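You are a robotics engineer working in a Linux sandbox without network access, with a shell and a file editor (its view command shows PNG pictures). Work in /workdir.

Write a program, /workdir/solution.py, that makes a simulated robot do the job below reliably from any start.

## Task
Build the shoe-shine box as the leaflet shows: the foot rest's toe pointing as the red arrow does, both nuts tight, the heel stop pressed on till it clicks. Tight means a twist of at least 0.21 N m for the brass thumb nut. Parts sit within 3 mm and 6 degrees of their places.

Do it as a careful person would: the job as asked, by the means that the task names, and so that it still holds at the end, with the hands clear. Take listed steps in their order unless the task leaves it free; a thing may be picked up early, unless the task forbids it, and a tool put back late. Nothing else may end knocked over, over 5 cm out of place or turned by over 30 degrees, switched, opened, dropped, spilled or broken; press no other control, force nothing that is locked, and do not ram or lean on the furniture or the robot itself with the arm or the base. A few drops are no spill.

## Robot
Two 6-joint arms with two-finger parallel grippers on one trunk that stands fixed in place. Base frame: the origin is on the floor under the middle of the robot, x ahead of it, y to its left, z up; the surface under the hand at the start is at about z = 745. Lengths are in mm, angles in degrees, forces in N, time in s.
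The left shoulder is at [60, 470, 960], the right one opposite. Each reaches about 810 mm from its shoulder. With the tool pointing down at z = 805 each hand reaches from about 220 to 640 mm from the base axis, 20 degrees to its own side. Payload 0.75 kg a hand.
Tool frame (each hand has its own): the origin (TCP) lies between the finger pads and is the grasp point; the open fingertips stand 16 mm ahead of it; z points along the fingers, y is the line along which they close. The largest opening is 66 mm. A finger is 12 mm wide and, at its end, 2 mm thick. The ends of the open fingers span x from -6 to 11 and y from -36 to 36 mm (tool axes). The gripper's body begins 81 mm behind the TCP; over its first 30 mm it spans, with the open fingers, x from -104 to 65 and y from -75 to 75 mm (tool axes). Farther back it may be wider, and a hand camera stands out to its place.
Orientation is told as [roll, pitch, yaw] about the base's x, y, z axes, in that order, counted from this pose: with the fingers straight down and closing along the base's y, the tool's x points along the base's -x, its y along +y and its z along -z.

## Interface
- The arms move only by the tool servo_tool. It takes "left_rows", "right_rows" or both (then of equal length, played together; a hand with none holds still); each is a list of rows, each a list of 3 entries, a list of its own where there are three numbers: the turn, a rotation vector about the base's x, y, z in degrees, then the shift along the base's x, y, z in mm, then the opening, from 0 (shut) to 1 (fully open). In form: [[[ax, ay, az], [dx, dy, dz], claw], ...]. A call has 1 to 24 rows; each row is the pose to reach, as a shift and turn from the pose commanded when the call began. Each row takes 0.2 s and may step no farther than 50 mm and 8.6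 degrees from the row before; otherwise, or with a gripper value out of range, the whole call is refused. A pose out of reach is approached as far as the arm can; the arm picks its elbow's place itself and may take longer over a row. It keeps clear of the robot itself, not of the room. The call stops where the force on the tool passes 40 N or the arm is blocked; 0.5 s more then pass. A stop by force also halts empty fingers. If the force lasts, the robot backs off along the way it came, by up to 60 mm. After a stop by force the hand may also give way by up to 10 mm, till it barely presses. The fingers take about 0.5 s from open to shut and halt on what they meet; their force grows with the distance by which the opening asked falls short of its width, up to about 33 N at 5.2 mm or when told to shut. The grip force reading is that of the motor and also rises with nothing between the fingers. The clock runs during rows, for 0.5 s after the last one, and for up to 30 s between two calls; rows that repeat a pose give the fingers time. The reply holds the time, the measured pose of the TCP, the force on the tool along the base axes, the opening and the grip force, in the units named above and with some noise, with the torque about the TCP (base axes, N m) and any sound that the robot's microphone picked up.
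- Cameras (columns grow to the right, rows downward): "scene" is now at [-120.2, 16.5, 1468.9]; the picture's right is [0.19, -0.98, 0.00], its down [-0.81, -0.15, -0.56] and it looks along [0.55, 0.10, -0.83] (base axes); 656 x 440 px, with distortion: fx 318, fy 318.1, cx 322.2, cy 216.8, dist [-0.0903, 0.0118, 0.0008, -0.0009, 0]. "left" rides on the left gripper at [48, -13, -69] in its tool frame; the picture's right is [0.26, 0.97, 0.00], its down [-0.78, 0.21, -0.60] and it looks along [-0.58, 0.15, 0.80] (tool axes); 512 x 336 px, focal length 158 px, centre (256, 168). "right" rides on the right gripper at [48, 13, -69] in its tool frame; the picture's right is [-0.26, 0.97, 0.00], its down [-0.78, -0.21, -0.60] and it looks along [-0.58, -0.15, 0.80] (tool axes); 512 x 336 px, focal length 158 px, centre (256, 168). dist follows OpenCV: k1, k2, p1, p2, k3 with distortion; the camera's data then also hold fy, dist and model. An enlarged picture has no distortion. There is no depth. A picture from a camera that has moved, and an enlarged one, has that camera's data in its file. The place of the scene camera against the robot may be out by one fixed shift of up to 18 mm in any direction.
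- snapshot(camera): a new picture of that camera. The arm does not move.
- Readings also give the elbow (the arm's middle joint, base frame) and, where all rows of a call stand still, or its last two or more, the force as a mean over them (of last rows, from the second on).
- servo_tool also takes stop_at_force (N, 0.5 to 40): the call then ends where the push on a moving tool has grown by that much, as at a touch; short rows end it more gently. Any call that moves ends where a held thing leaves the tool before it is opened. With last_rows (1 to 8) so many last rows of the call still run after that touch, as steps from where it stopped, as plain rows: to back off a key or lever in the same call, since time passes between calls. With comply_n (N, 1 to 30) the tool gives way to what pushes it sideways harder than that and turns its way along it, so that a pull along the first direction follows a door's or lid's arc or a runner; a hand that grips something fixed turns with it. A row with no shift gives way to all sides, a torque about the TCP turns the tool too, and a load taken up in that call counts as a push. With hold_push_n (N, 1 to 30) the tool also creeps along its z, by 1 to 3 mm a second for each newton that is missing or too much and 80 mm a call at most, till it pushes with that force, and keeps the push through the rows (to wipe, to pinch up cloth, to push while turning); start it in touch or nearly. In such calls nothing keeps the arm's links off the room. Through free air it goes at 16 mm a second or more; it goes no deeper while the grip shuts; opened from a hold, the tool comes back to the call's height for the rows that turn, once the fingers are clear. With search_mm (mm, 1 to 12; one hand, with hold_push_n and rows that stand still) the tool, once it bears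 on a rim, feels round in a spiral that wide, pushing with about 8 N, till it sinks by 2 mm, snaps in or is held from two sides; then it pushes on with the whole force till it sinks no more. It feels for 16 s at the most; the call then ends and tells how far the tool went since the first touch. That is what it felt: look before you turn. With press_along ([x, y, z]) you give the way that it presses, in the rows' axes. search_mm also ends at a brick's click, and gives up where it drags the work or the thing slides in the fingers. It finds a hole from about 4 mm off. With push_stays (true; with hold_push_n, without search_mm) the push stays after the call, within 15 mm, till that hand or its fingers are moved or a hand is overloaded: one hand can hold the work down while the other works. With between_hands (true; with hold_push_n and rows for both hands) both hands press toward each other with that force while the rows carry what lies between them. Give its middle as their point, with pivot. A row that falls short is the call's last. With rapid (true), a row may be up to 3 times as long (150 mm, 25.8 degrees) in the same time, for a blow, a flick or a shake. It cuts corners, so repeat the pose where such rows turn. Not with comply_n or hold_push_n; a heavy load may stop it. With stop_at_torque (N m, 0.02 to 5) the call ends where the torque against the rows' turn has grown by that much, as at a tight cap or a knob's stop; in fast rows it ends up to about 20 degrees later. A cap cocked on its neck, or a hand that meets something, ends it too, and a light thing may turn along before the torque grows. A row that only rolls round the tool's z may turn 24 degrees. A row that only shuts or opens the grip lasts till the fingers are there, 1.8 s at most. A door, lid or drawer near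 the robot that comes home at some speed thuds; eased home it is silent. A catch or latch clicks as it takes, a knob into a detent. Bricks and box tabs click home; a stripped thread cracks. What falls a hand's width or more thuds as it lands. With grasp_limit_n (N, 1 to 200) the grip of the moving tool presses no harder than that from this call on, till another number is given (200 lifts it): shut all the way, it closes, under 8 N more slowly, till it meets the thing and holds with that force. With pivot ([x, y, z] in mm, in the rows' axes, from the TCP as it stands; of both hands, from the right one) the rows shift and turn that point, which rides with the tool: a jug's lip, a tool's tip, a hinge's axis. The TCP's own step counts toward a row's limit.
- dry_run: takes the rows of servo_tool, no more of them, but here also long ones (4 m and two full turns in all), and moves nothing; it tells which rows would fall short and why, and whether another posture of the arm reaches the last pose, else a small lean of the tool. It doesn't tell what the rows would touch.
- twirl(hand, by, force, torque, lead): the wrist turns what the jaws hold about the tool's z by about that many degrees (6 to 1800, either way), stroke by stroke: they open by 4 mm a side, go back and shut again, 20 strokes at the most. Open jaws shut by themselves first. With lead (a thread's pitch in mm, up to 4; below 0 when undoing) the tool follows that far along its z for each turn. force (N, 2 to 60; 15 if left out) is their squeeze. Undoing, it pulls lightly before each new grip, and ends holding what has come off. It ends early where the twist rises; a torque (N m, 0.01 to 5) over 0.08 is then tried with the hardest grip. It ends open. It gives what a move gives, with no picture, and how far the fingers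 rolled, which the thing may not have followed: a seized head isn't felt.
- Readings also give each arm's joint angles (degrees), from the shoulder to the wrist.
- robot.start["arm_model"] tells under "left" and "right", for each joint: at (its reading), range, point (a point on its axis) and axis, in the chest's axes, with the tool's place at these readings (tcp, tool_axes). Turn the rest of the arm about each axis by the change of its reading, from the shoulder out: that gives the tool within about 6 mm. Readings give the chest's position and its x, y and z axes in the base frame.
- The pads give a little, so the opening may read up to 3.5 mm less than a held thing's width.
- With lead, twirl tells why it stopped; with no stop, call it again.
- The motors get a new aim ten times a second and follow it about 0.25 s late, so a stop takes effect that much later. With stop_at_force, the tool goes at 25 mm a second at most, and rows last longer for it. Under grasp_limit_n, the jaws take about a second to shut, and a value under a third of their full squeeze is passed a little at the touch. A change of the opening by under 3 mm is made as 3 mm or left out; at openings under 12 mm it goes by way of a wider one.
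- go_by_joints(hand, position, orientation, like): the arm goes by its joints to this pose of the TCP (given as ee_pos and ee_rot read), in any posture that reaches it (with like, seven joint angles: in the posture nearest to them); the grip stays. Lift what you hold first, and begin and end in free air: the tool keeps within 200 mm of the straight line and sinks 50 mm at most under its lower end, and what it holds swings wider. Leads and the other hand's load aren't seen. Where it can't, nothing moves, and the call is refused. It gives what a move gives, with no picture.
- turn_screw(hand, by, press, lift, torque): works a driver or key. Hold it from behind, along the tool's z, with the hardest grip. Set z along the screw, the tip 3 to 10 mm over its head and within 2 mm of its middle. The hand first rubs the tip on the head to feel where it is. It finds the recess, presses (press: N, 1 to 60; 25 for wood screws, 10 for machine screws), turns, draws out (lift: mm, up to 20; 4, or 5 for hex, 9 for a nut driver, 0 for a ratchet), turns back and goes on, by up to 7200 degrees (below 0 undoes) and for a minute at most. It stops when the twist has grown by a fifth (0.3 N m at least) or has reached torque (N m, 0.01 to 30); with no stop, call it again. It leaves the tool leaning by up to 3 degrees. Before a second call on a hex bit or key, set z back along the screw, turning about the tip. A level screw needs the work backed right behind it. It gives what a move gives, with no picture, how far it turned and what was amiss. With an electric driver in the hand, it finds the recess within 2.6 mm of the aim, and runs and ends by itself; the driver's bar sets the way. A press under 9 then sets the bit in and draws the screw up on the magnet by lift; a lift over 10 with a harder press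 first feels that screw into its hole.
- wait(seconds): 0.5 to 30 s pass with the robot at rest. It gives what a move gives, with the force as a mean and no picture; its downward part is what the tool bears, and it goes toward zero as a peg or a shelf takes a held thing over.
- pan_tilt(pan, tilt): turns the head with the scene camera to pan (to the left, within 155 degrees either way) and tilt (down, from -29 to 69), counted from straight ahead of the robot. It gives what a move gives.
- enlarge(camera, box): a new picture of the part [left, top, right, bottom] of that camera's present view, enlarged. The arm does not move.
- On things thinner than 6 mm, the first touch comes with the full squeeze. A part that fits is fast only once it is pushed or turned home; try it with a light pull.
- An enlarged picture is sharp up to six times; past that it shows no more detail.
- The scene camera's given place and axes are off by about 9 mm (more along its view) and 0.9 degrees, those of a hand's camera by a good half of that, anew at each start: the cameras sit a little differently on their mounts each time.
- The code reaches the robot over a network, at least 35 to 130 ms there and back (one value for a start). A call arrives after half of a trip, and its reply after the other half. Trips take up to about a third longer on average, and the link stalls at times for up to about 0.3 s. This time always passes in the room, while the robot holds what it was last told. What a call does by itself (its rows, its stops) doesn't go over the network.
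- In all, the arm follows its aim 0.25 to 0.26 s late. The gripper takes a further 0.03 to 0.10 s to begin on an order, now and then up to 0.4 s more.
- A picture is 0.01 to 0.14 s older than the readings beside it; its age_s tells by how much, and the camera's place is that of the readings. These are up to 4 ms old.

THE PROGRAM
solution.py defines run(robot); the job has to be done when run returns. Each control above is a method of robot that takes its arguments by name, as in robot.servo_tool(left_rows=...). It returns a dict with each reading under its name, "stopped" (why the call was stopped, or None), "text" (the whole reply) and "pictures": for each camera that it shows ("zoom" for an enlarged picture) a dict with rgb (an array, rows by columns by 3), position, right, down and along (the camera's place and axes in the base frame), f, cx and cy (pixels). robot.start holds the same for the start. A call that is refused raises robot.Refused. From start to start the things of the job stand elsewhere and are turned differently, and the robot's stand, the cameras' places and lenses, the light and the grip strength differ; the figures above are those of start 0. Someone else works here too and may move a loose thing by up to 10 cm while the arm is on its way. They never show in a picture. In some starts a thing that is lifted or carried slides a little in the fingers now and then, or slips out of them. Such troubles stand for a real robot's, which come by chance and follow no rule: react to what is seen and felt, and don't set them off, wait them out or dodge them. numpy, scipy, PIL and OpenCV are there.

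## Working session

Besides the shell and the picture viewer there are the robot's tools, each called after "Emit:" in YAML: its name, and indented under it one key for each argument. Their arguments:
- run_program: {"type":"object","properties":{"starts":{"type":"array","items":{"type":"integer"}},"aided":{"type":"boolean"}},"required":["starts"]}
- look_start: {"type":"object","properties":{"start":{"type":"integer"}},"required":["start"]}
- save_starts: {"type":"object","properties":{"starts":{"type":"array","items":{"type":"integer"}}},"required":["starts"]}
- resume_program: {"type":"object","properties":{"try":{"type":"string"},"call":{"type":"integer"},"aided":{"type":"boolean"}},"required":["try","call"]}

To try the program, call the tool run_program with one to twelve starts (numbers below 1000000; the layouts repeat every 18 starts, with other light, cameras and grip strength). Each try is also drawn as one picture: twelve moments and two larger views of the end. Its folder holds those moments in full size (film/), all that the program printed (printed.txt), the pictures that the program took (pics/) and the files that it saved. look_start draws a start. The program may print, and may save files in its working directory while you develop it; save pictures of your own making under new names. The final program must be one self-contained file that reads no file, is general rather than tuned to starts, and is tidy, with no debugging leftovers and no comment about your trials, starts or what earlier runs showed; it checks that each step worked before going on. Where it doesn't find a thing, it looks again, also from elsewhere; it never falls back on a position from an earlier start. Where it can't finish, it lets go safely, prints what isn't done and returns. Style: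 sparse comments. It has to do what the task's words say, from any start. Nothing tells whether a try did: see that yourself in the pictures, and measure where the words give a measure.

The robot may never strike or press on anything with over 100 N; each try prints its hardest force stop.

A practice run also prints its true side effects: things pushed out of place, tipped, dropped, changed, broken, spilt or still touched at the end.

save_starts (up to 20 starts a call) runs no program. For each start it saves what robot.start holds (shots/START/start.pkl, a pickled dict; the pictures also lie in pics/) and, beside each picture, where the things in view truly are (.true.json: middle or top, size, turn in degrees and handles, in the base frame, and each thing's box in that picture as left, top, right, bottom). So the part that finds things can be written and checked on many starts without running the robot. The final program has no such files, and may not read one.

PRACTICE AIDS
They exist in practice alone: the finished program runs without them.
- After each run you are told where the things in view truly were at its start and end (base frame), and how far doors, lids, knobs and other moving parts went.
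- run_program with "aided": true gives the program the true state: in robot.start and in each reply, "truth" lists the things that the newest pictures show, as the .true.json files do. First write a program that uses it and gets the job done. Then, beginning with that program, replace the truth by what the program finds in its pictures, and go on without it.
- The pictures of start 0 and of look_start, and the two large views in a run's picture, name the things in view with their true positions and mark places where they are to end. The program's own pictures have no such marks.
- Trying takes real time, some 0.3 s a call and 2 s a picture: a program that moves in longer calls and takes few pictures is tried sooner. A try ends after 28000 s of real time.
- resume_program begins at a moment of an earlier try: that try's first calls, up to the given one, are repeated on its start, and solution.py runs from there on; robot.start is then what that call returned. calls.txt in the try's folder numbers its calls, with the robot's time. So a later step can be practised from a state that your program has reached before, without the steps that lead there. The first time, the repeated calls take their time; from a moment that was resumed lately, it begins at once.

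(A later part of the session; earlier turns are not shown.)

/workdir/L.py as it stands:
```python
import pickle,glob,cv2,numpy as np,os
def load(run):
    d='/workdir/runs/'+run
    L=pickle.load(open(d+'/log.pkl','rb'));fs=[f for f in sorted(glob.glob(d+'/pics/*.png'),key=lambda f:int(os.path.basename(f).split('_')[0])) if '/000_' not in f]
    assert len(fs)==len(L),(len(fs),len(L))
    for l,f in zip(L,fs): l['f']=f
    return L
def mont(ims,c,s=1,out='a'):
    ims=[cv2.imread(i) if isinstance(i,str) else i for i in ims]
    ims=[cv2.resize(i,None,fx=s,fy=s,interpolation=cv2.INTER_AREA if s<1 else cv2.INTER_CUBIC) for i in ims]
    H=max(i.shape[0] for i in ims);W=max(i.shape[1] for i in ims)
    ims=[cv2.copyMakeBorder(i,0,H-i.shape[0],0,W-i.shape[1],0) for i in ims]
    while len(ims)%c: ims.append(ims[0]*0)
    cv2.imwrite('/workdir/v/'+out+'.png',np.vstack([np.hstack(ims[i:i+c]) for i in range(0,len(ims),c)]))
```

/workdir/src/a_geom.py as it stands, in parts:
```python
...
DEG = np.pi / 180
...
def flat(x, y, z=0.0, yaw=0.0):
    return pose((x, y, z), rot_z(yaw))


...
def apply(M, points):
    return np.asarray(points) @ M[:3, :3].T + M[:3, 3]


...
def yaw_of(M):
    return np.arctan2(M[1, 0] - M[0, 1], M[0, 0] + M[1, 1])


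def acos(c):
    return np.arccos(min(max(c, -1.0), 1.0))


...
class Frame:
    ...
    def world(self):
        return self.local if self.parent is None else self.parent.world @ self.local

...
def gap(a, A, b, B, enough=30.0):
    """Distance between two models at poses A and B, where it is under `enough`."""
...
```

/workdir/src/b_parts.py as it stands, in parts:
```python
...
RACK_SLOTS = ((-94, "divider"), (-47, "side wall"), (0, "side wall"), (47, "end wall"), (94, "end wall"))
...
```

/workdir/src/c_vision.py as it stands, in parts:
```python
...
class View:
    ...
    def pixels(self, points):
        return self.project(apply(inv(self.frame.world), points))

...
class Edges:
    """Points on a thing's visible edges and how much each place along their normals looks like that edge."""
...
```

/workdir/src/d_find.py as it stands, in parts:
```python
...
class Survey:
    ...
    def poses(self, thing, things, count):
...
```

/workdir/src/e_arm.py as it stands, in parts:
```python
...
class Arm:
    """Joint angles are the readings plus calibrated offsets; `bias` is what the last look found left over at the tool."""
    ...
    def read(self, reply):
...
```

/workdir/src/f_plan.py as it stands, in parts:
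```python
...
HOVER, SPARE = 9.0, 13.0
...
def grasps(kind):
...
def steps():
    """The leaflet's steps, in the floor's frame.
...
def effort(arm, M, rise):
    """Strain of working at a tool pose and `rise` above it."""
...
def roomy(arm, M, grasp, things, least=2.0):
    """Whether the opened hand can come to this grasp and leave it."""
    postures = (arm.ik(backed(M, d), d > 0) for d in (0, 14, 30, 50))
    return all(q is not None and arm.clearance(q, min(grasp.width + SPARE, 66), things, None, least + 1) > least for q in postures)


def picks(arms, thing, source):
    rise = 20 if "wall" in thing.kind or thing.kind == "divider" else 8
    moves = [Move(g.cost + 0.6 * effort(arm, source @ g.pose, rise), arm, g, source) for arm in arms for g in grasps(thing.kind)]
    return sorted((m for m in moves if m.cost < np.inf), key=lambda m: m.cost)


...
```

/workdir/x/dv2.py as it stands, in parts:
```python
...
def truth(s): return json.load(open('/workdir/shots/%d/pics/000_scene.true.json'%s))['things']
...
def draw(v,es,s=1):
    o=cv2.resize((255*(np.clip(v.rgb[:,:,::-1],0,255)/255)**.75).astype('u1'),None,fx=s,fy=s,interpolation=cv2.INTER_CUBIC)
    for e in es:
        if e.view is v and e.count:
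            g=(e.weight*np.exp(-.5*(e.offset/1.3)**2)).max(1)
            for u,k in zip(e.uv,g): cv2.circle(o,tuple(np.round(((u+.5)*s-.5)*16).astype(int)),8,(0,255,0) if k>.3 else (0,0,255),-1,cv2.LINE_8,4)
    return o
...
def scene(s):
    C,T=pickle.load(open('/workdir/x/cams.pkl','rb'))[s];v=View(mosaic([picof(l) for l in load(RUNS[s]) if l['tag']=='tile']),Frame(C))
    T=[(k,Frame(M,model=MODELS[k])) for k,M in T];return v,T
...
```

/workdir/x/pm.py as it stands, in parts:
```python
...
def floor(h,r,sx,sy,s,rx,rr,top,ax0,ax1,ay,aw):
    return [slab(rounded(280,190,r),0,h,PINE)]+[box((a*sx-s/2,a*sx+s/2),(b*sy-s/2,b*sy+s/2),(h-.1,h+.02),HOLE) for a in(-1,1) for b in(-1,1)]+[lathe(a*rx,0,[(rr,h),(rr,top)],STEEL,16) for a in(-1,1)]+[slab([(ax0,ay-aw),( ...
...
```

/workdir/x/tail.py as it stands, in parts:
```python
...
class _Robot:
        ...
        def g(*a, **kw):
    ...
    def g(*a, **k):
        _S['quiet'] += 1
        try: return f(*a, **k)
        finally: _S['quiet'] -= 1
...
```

View /workdir/v/a.png

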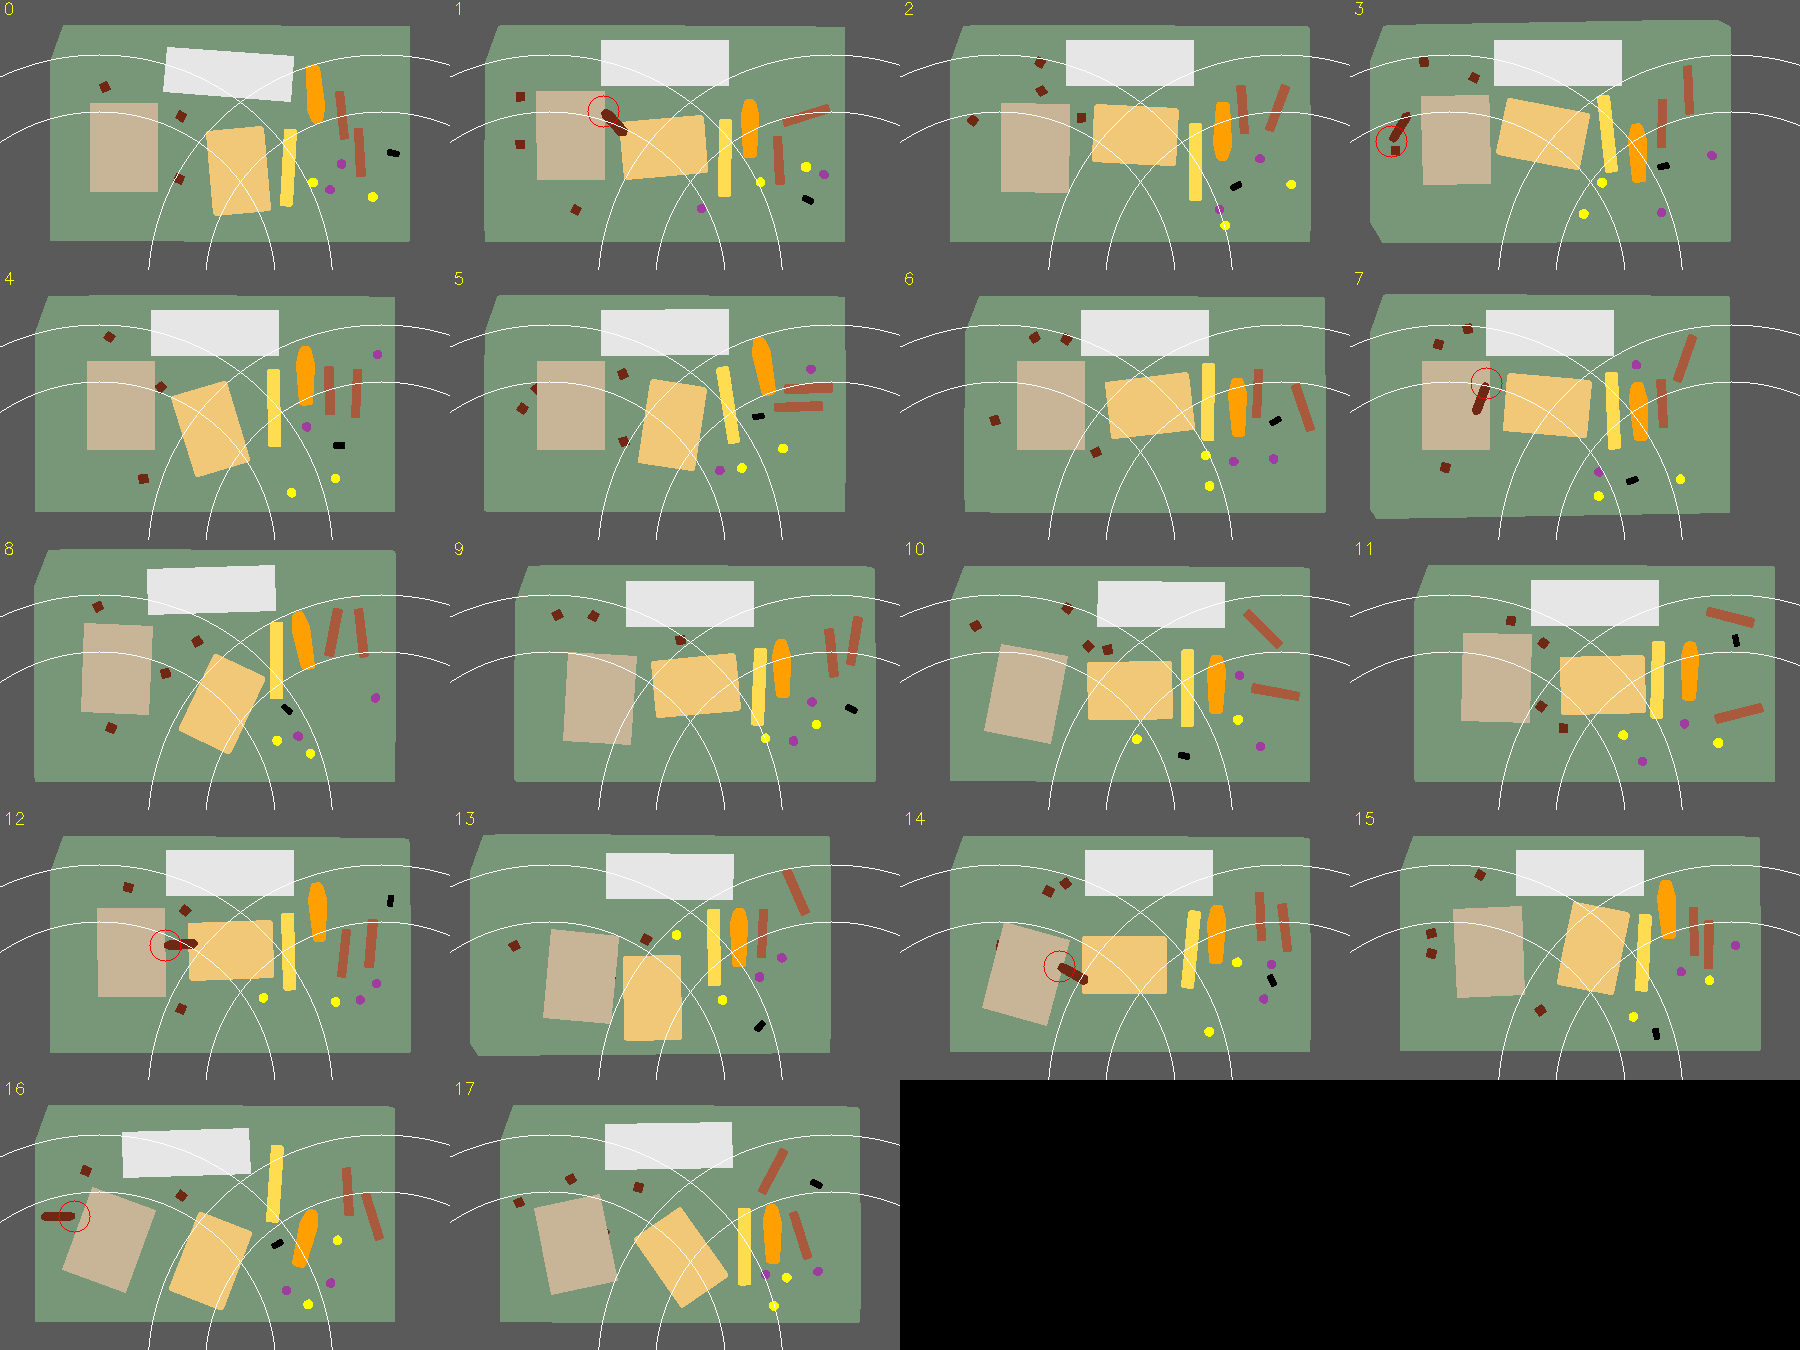

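```bash
cd /workdir; export OMP_NUM_THREADS=1 OPENBLAS_NUM_THREADS=1; cat > t26.py <<'E'
exec(open('x/dv2.py').read())
W=pickle.load(open('x/worlds.pkl','rb'));arms=[Arm('left'),Arm('right')]
def tl(M): return acos(-M[2,2])/DEG
for s in range(18):
    T=[Frame(M,kind=k) for k,M in W[s][0]];table=W[s][1]
    rack=[t for t in T if t.kind=='rack'][0];floor=[t for t in T if t.kind=='floor'][0];T+=[Frame(flat(x,0,6,np.pi/2),rack,kind=kk) for x,kk in RACK_SLOTS]
    for t in T:
        if t.kind in('floor','rack','leaflet'): continue
        P=picks(arms,t,t.world);others=[o for o in T if o is not t]
        ok=list(itertools.islice((m for m in P if roomy(m.arm,t.world@m.grasp.pose,m.grasp,others)),30))
        if len(ok)<3 or t.world[2,2]<.9 or ok[0].cost>2:
            print(s,t.kind,t.world[:3,3].round(),'axis',t.world[:3,2].round(2),'reach',len(P),'free',len(ok),[(m.arm.name[0],round(m.cost,1),int(tl(t.world@m.grasp.pose)),int(tl(m.grasp.pose))) for m in ok[:4]])
E
python3 t26.py | sed 's/np.float64//g'
```

```text
1 post [651. 288. 760.] axis [-0.72 -0.65  0.24] reach 178 free 10 [('l', (0.1), 18, 80), ('l', (0.4), 18, 80), ('l', (0.6), 18, 70), ('l', (0.6), 30, 100)]
2 post [814. 335. 745.] axis [-0. -0.  1.] reach 16 free 1 [('l', (4.7), 52, 51)]
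3 post [551. 662. 759.] axis [ 0.86 -0.52  0.  ] reach 95 free 10 [('l', (0.0), 0, 90), ('l', (0.3), 0, 90), ('l', (0.4), 10, 100), ('l', (0.6), 9, 80)]
4 post [798. 437. 745.] axis [ 0. -0.  1.] reach 43 free 22 [('l', (2.2), 44, 45), ('l', (2.3), 44, 45), ('l', (2.3), 51, 51), ('l', (2.3), 51, 51)]
6 post [796. 352. 745.] axis [-0. -0.  1.] reach 40 free 29 [('l', (2.3), 51, 51), ('l', (2.3), 52, 51), ('l', (2.3), 52, 51), ('l', (2.4), 51, 51)]
6 post [790. 247. 745.] axis [-0.  0.  1.] reach 27 free 13 [('l', (2.2), 60, 59), ('l', (2.4), 60, 59), ('l', (2.6), 57, 57), ('l', (2.6), 57, 57)]
7 post [825. 409. 745.] axis [0. 0. 1.] reach 17 free 15 [('l', (2.8), 56, 57), ('l', (2.9), 56, 57), ('l', (2.9), 56, 57), ('l', (3.0), 61, 62)]
7 post [643. 346. 765.] axis [-0.93  0.36  0.  ] reach 163 free 0 []
9 post [688.  33. 745.] axis [0. 0. 1.] reach 16 free 8 [('l', (2.6), 56, 57), ('l', (2.7), 56, 57), ('l', (2.8), 61, 62), ('l', (2.9), 61, 62)]
10 post [794. 243. 745.] axis [0. 0. 1.] reach 12 free 12 [('l', (2.8), 56, 57), ('l', (2.9), 56, 57), ('l', (3.0), 56, 57), ('l', (3.0), 61, 62)]
11 rail [ 763. -466.  745.] axis [-0. -0.  1.] reach 0 free 0 []
12 post [570. 251. 761.] axis [ 0.06 -0.96  0.27] reach 134 free 9 [('l', (0.2), 25, 100), ('l', (0.4), 35, 110), ('l', (0.5), 25, 100), ('l', (0.7), 35, 110)]
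13 nut [605.  46. 745.] axis [-0.  0.  1.] reach 7 free 0 []
14 post [777. 249. 745.] axis [ 0. -0.  1.] reach 31 free 26 [('l', (2.3), 51, 51), ('l', (2.3), 51, 51), ('l', (2.4), 51, 51), ('l', (2.4), 51, 51)]
14 post [502. 270. 758.] axis [-0.49 -0.84  0.23] reach 236 free 30 [('l', (0.1), 14, 90), ('l', (0.2), 24, 100), ('l', (0.2), 27, 50), ('l', (0.4), 14, 90)]
15 post [805. 368. 745.] axis [0. 0. 1.] reach 29 free 29 [('l', (2.3), 51, 51), ('l', (2.3), 51, 51), ('l', (2.4), 51, 51), ('l', (2.4), 51, 51)]
16 bridge [ 676. -114.  745.] axis [-0.  0.  1.] reach 6 free 5 [('r', (3.2), 24, 24), ('r', (3.3), 30, 29), ('r', (3.3), 30, 29), ('r', (3.3), 24, 24)]
16 post [568. 555. 759.] axis [-0.02  1.    0.  ] reach 176 free 30 [('l', (0.0), 0, 90), ('l', (0.1), 0, 90), ('l', (0.1), 9, 80), ('l', (0.1), 10, 100)]
17 rail [ 717. -275.  745.] axis [-0.  0.  1.] reach 11 free 9 [('r', (2.0), 36, 36), ('r', (2.3), 30, 29), ('r', (2.5), 24, 24), ('r', (2.6), 30, 29)]
```

```bash
cd /workdir; export OMP_NUM_THREADS=1 OPENBLAS_NUM_THREADS=1; cat > t27.py <<'E'
exec(open('x/dv2.py').read())
W=pickle.load(open('x/worlds.pkl','rb'));ims=[]
for s in (1,3,7,12,14,16):
    v,_=scene(s);T=[Frame(M,kind=k) for k,M in W[s][0]];p=[t for t in T if t.kind=='post' and t.world[2,2]<.9][0]
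    c=v.pixels(apply(p.world,p.model.centre)).round().astype(int);c=np.maximum(c,130)
    im=draw(v,[Edges(v,p,[p],4)])[c[1]-130:c[1]+90,c[0]-130:c[0]+130];ims.append(im)
    print(s,[ (t['name'],t['centre'],t['tilt']) for t in truth(s) if 'post' in t['name'] and t['tilt']>10])
mont(ims,3,2)
E
python3 t27.py
```

```text
1 [('grooved corner post', [612.0, 253.0, 774.0], 75)]
3 [('grooved corner post', [602.0, 633.0, 759.0], 90)]
7 [('grooved corner post', [594.0, 366.0, 765.0], 90)]
12 [('grooved corner post', [575.0, 199.0, 773.0], 74)]
14 [('grooved corner post', [475.0, 224.0, 772.0], 76)]
16 [('grooved corner post', [566.0, 610.0, 759.0], 90)]
```

View /workdir/v/a.png

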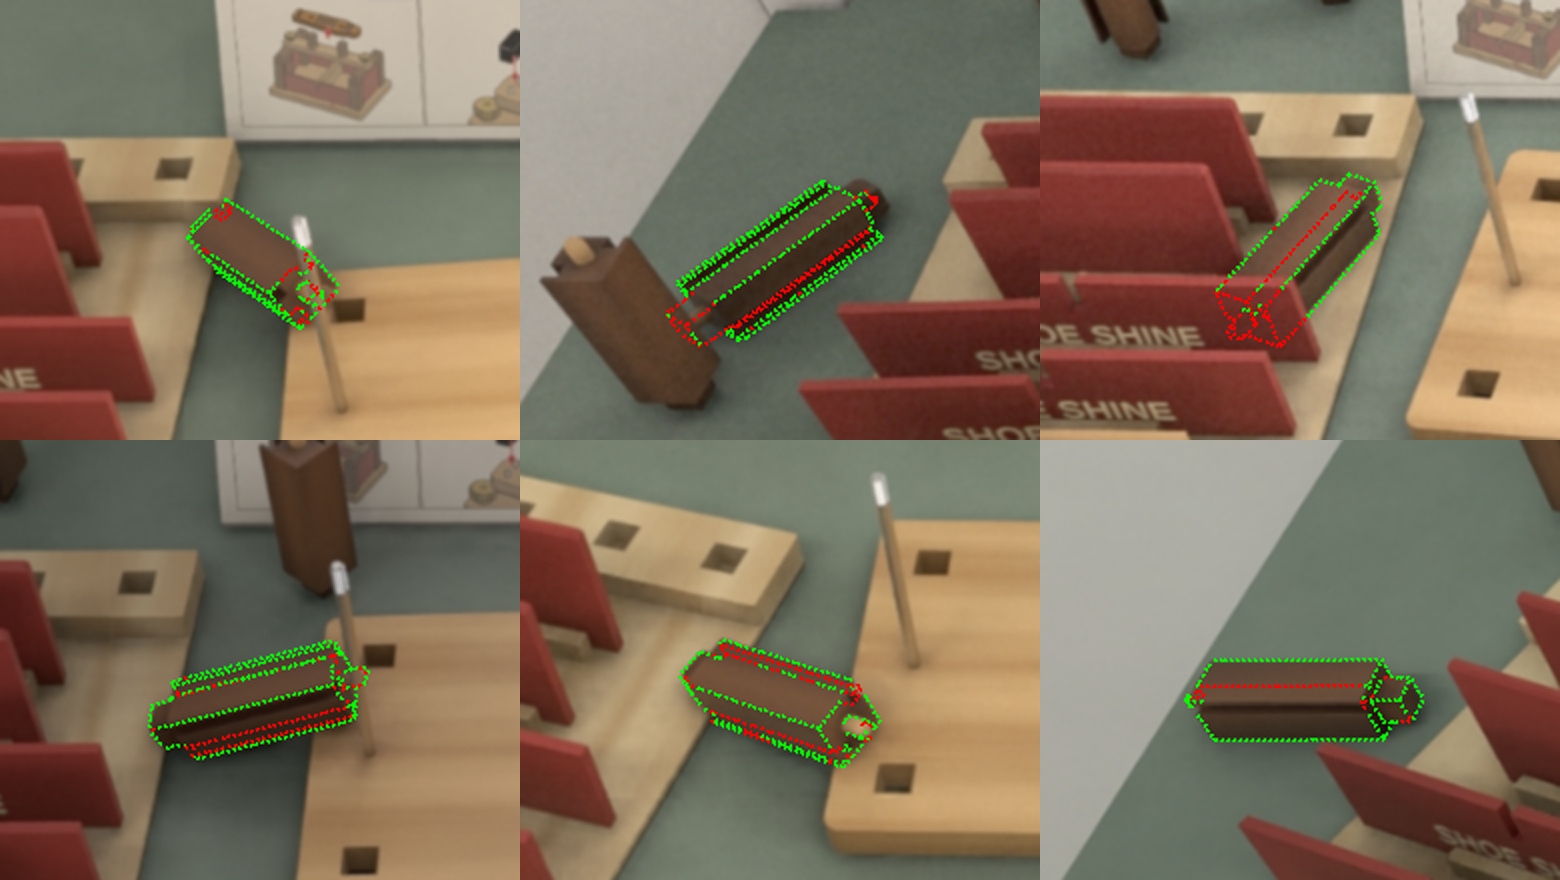

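```bash
cd /workdir; export OMP_NUM_THREADS=1 OPENBLAS_NUM_THREADS=1; cat > t28.py <<'E'
exec(open('x/dv2.py').read())
W=pickle.load(open('x/worlds.pkl','rb'));arms=[Arm('left'),Arm('right')];ST=steps()
def worst(arm,F,groups):
    return [min(effort(arm,F@M@g.pose,st.gates[0].height+HOVER)+g.cost for M in st.poses[:2] for g in grasps(st.kind) if g.fine) for gr in groups for st in gr]
for s in (9,6,11,13,15):
    T=[Frame(M,kind=k) for k,M in W[s][0]];rack=[t for t in T if t.kind=='rack'][0];floor=[t for t in T if t.kind=='floor'][0]
    print(s,'rack',apply(rack.world,rack.model.solids[0])[::2,:2].round().tolist(),'floor',floor.world[:2,3],yaw_of(floor.world)/DEG)
    R=[]
    for x,y,a in itertools.product(range(290,400,6),range(-20,120,6),range(50,125,5)):
        M=flat(x,y,745,a*DEG)
        if apply(M,floor.model.body)[:,0].min()>197 and gap(floor.model,M,rack.model,rack.world,11)>10:
            R.append((max(norm(apply(M,p)[:2]-arms[0].shoulder[:2]) for p in((119,0,0),(-119,0,0),(0,73,0),(0,-73,0))),x,y,a))
    for r in sorted(R)[:3]: print('  ',np.round(r),np.round(worst(arms[0],flat(r[1],r[2],745,r[3]*DEG),ST[:4]),1))
E
python3 t28.py
```

```text
9 rack [[340.0, 199.0], [353.0, 422.0], [633.0, 182.0], [646.0, 405.0]] floor [536.58 -17.7 ] -84.39614754766012
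   [588. 326.  46.  75.] [0.  0.  0.2 0.  0.  0.  0.3 0.2 0. ]
   [589. 332.  40.  70.] [0.  0.  0.3 0.  0.1 0.  0.3 0.2 0. ]
   [589. 314.  46.  80.] [0.  0.  0.2 0.  0.  0.  0.3 0.2 0. ]
6 rack [[424.0, 187.0], [424.0, 411.0], [717.0, 187.0], [717.0, 411.0]] floor [569.02 -31.83] -83.08762737516246
   [527. 296. 118.  90.] [0.  0.  0.  0.  0.  0.  0.3 0.2 0. ]
   [530. 302. 118.  90.] [0.  0.  0.  0.  0.  0.  0.3 0.2 0. ]
   [532. 296. 112.  90.] [0.  0.  0.  0.  0.  0.  0.3 0.2 0. ]
11 rack [[413.0, 205.0], [418.0, 429.0], [706.0, 198.0], [711.0, 422.0]] floor [538.   -40.37] -88.73985271637349
   [527. 296. 118.  90.] [0.  0.  0.  0.  0.  0.  0.3 0.2 0. ]
   [530. 302. 118.  90.] [0.  0.  0.  0.  0.  0.  0.3 0.2 0. ]
   [532. 296. 112.  90.] [0.  0.  0.  0.  0.  0.  0.3 0.2 0. ]
13 rack [[309.0, 267.0], [331.0, 490.0], [601.0, 239.0], [622.0, 462.0]] floor [395.15 126.45] -179.39115132988033
   [529. 314. 112.  80.] [0.  0.  0.  0.  0.  0.  0.2 0.2 0. ]
   [533. 308. 112.  85.] [0.  0.  0.  0.  0.  0.  0.2 0.2 0. ]
   [535. 314. 106.  80.] [0.  0.  0.  0.  0.  0.  0.2 0.2 0. ]
15 rack [[407.0, 219.0], [398.0, 443.0], [700.0, 231.0], [691.0, 455.0]] floor [559.85  -9.32] 168.50402204263298
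   [527. 296. 118.  90.] [0.  0.  0.  0.  0.  0.  0.3 0.2 0. ]
   [532. 296. 112.  90.] [0.  0.  0.  0.  0.  0.  0.3 0.2 0. ]
   [537. 308. 118.  95.] [0.  0.  0.  0.  0.  0.  0.3 0.2 0.1]
```

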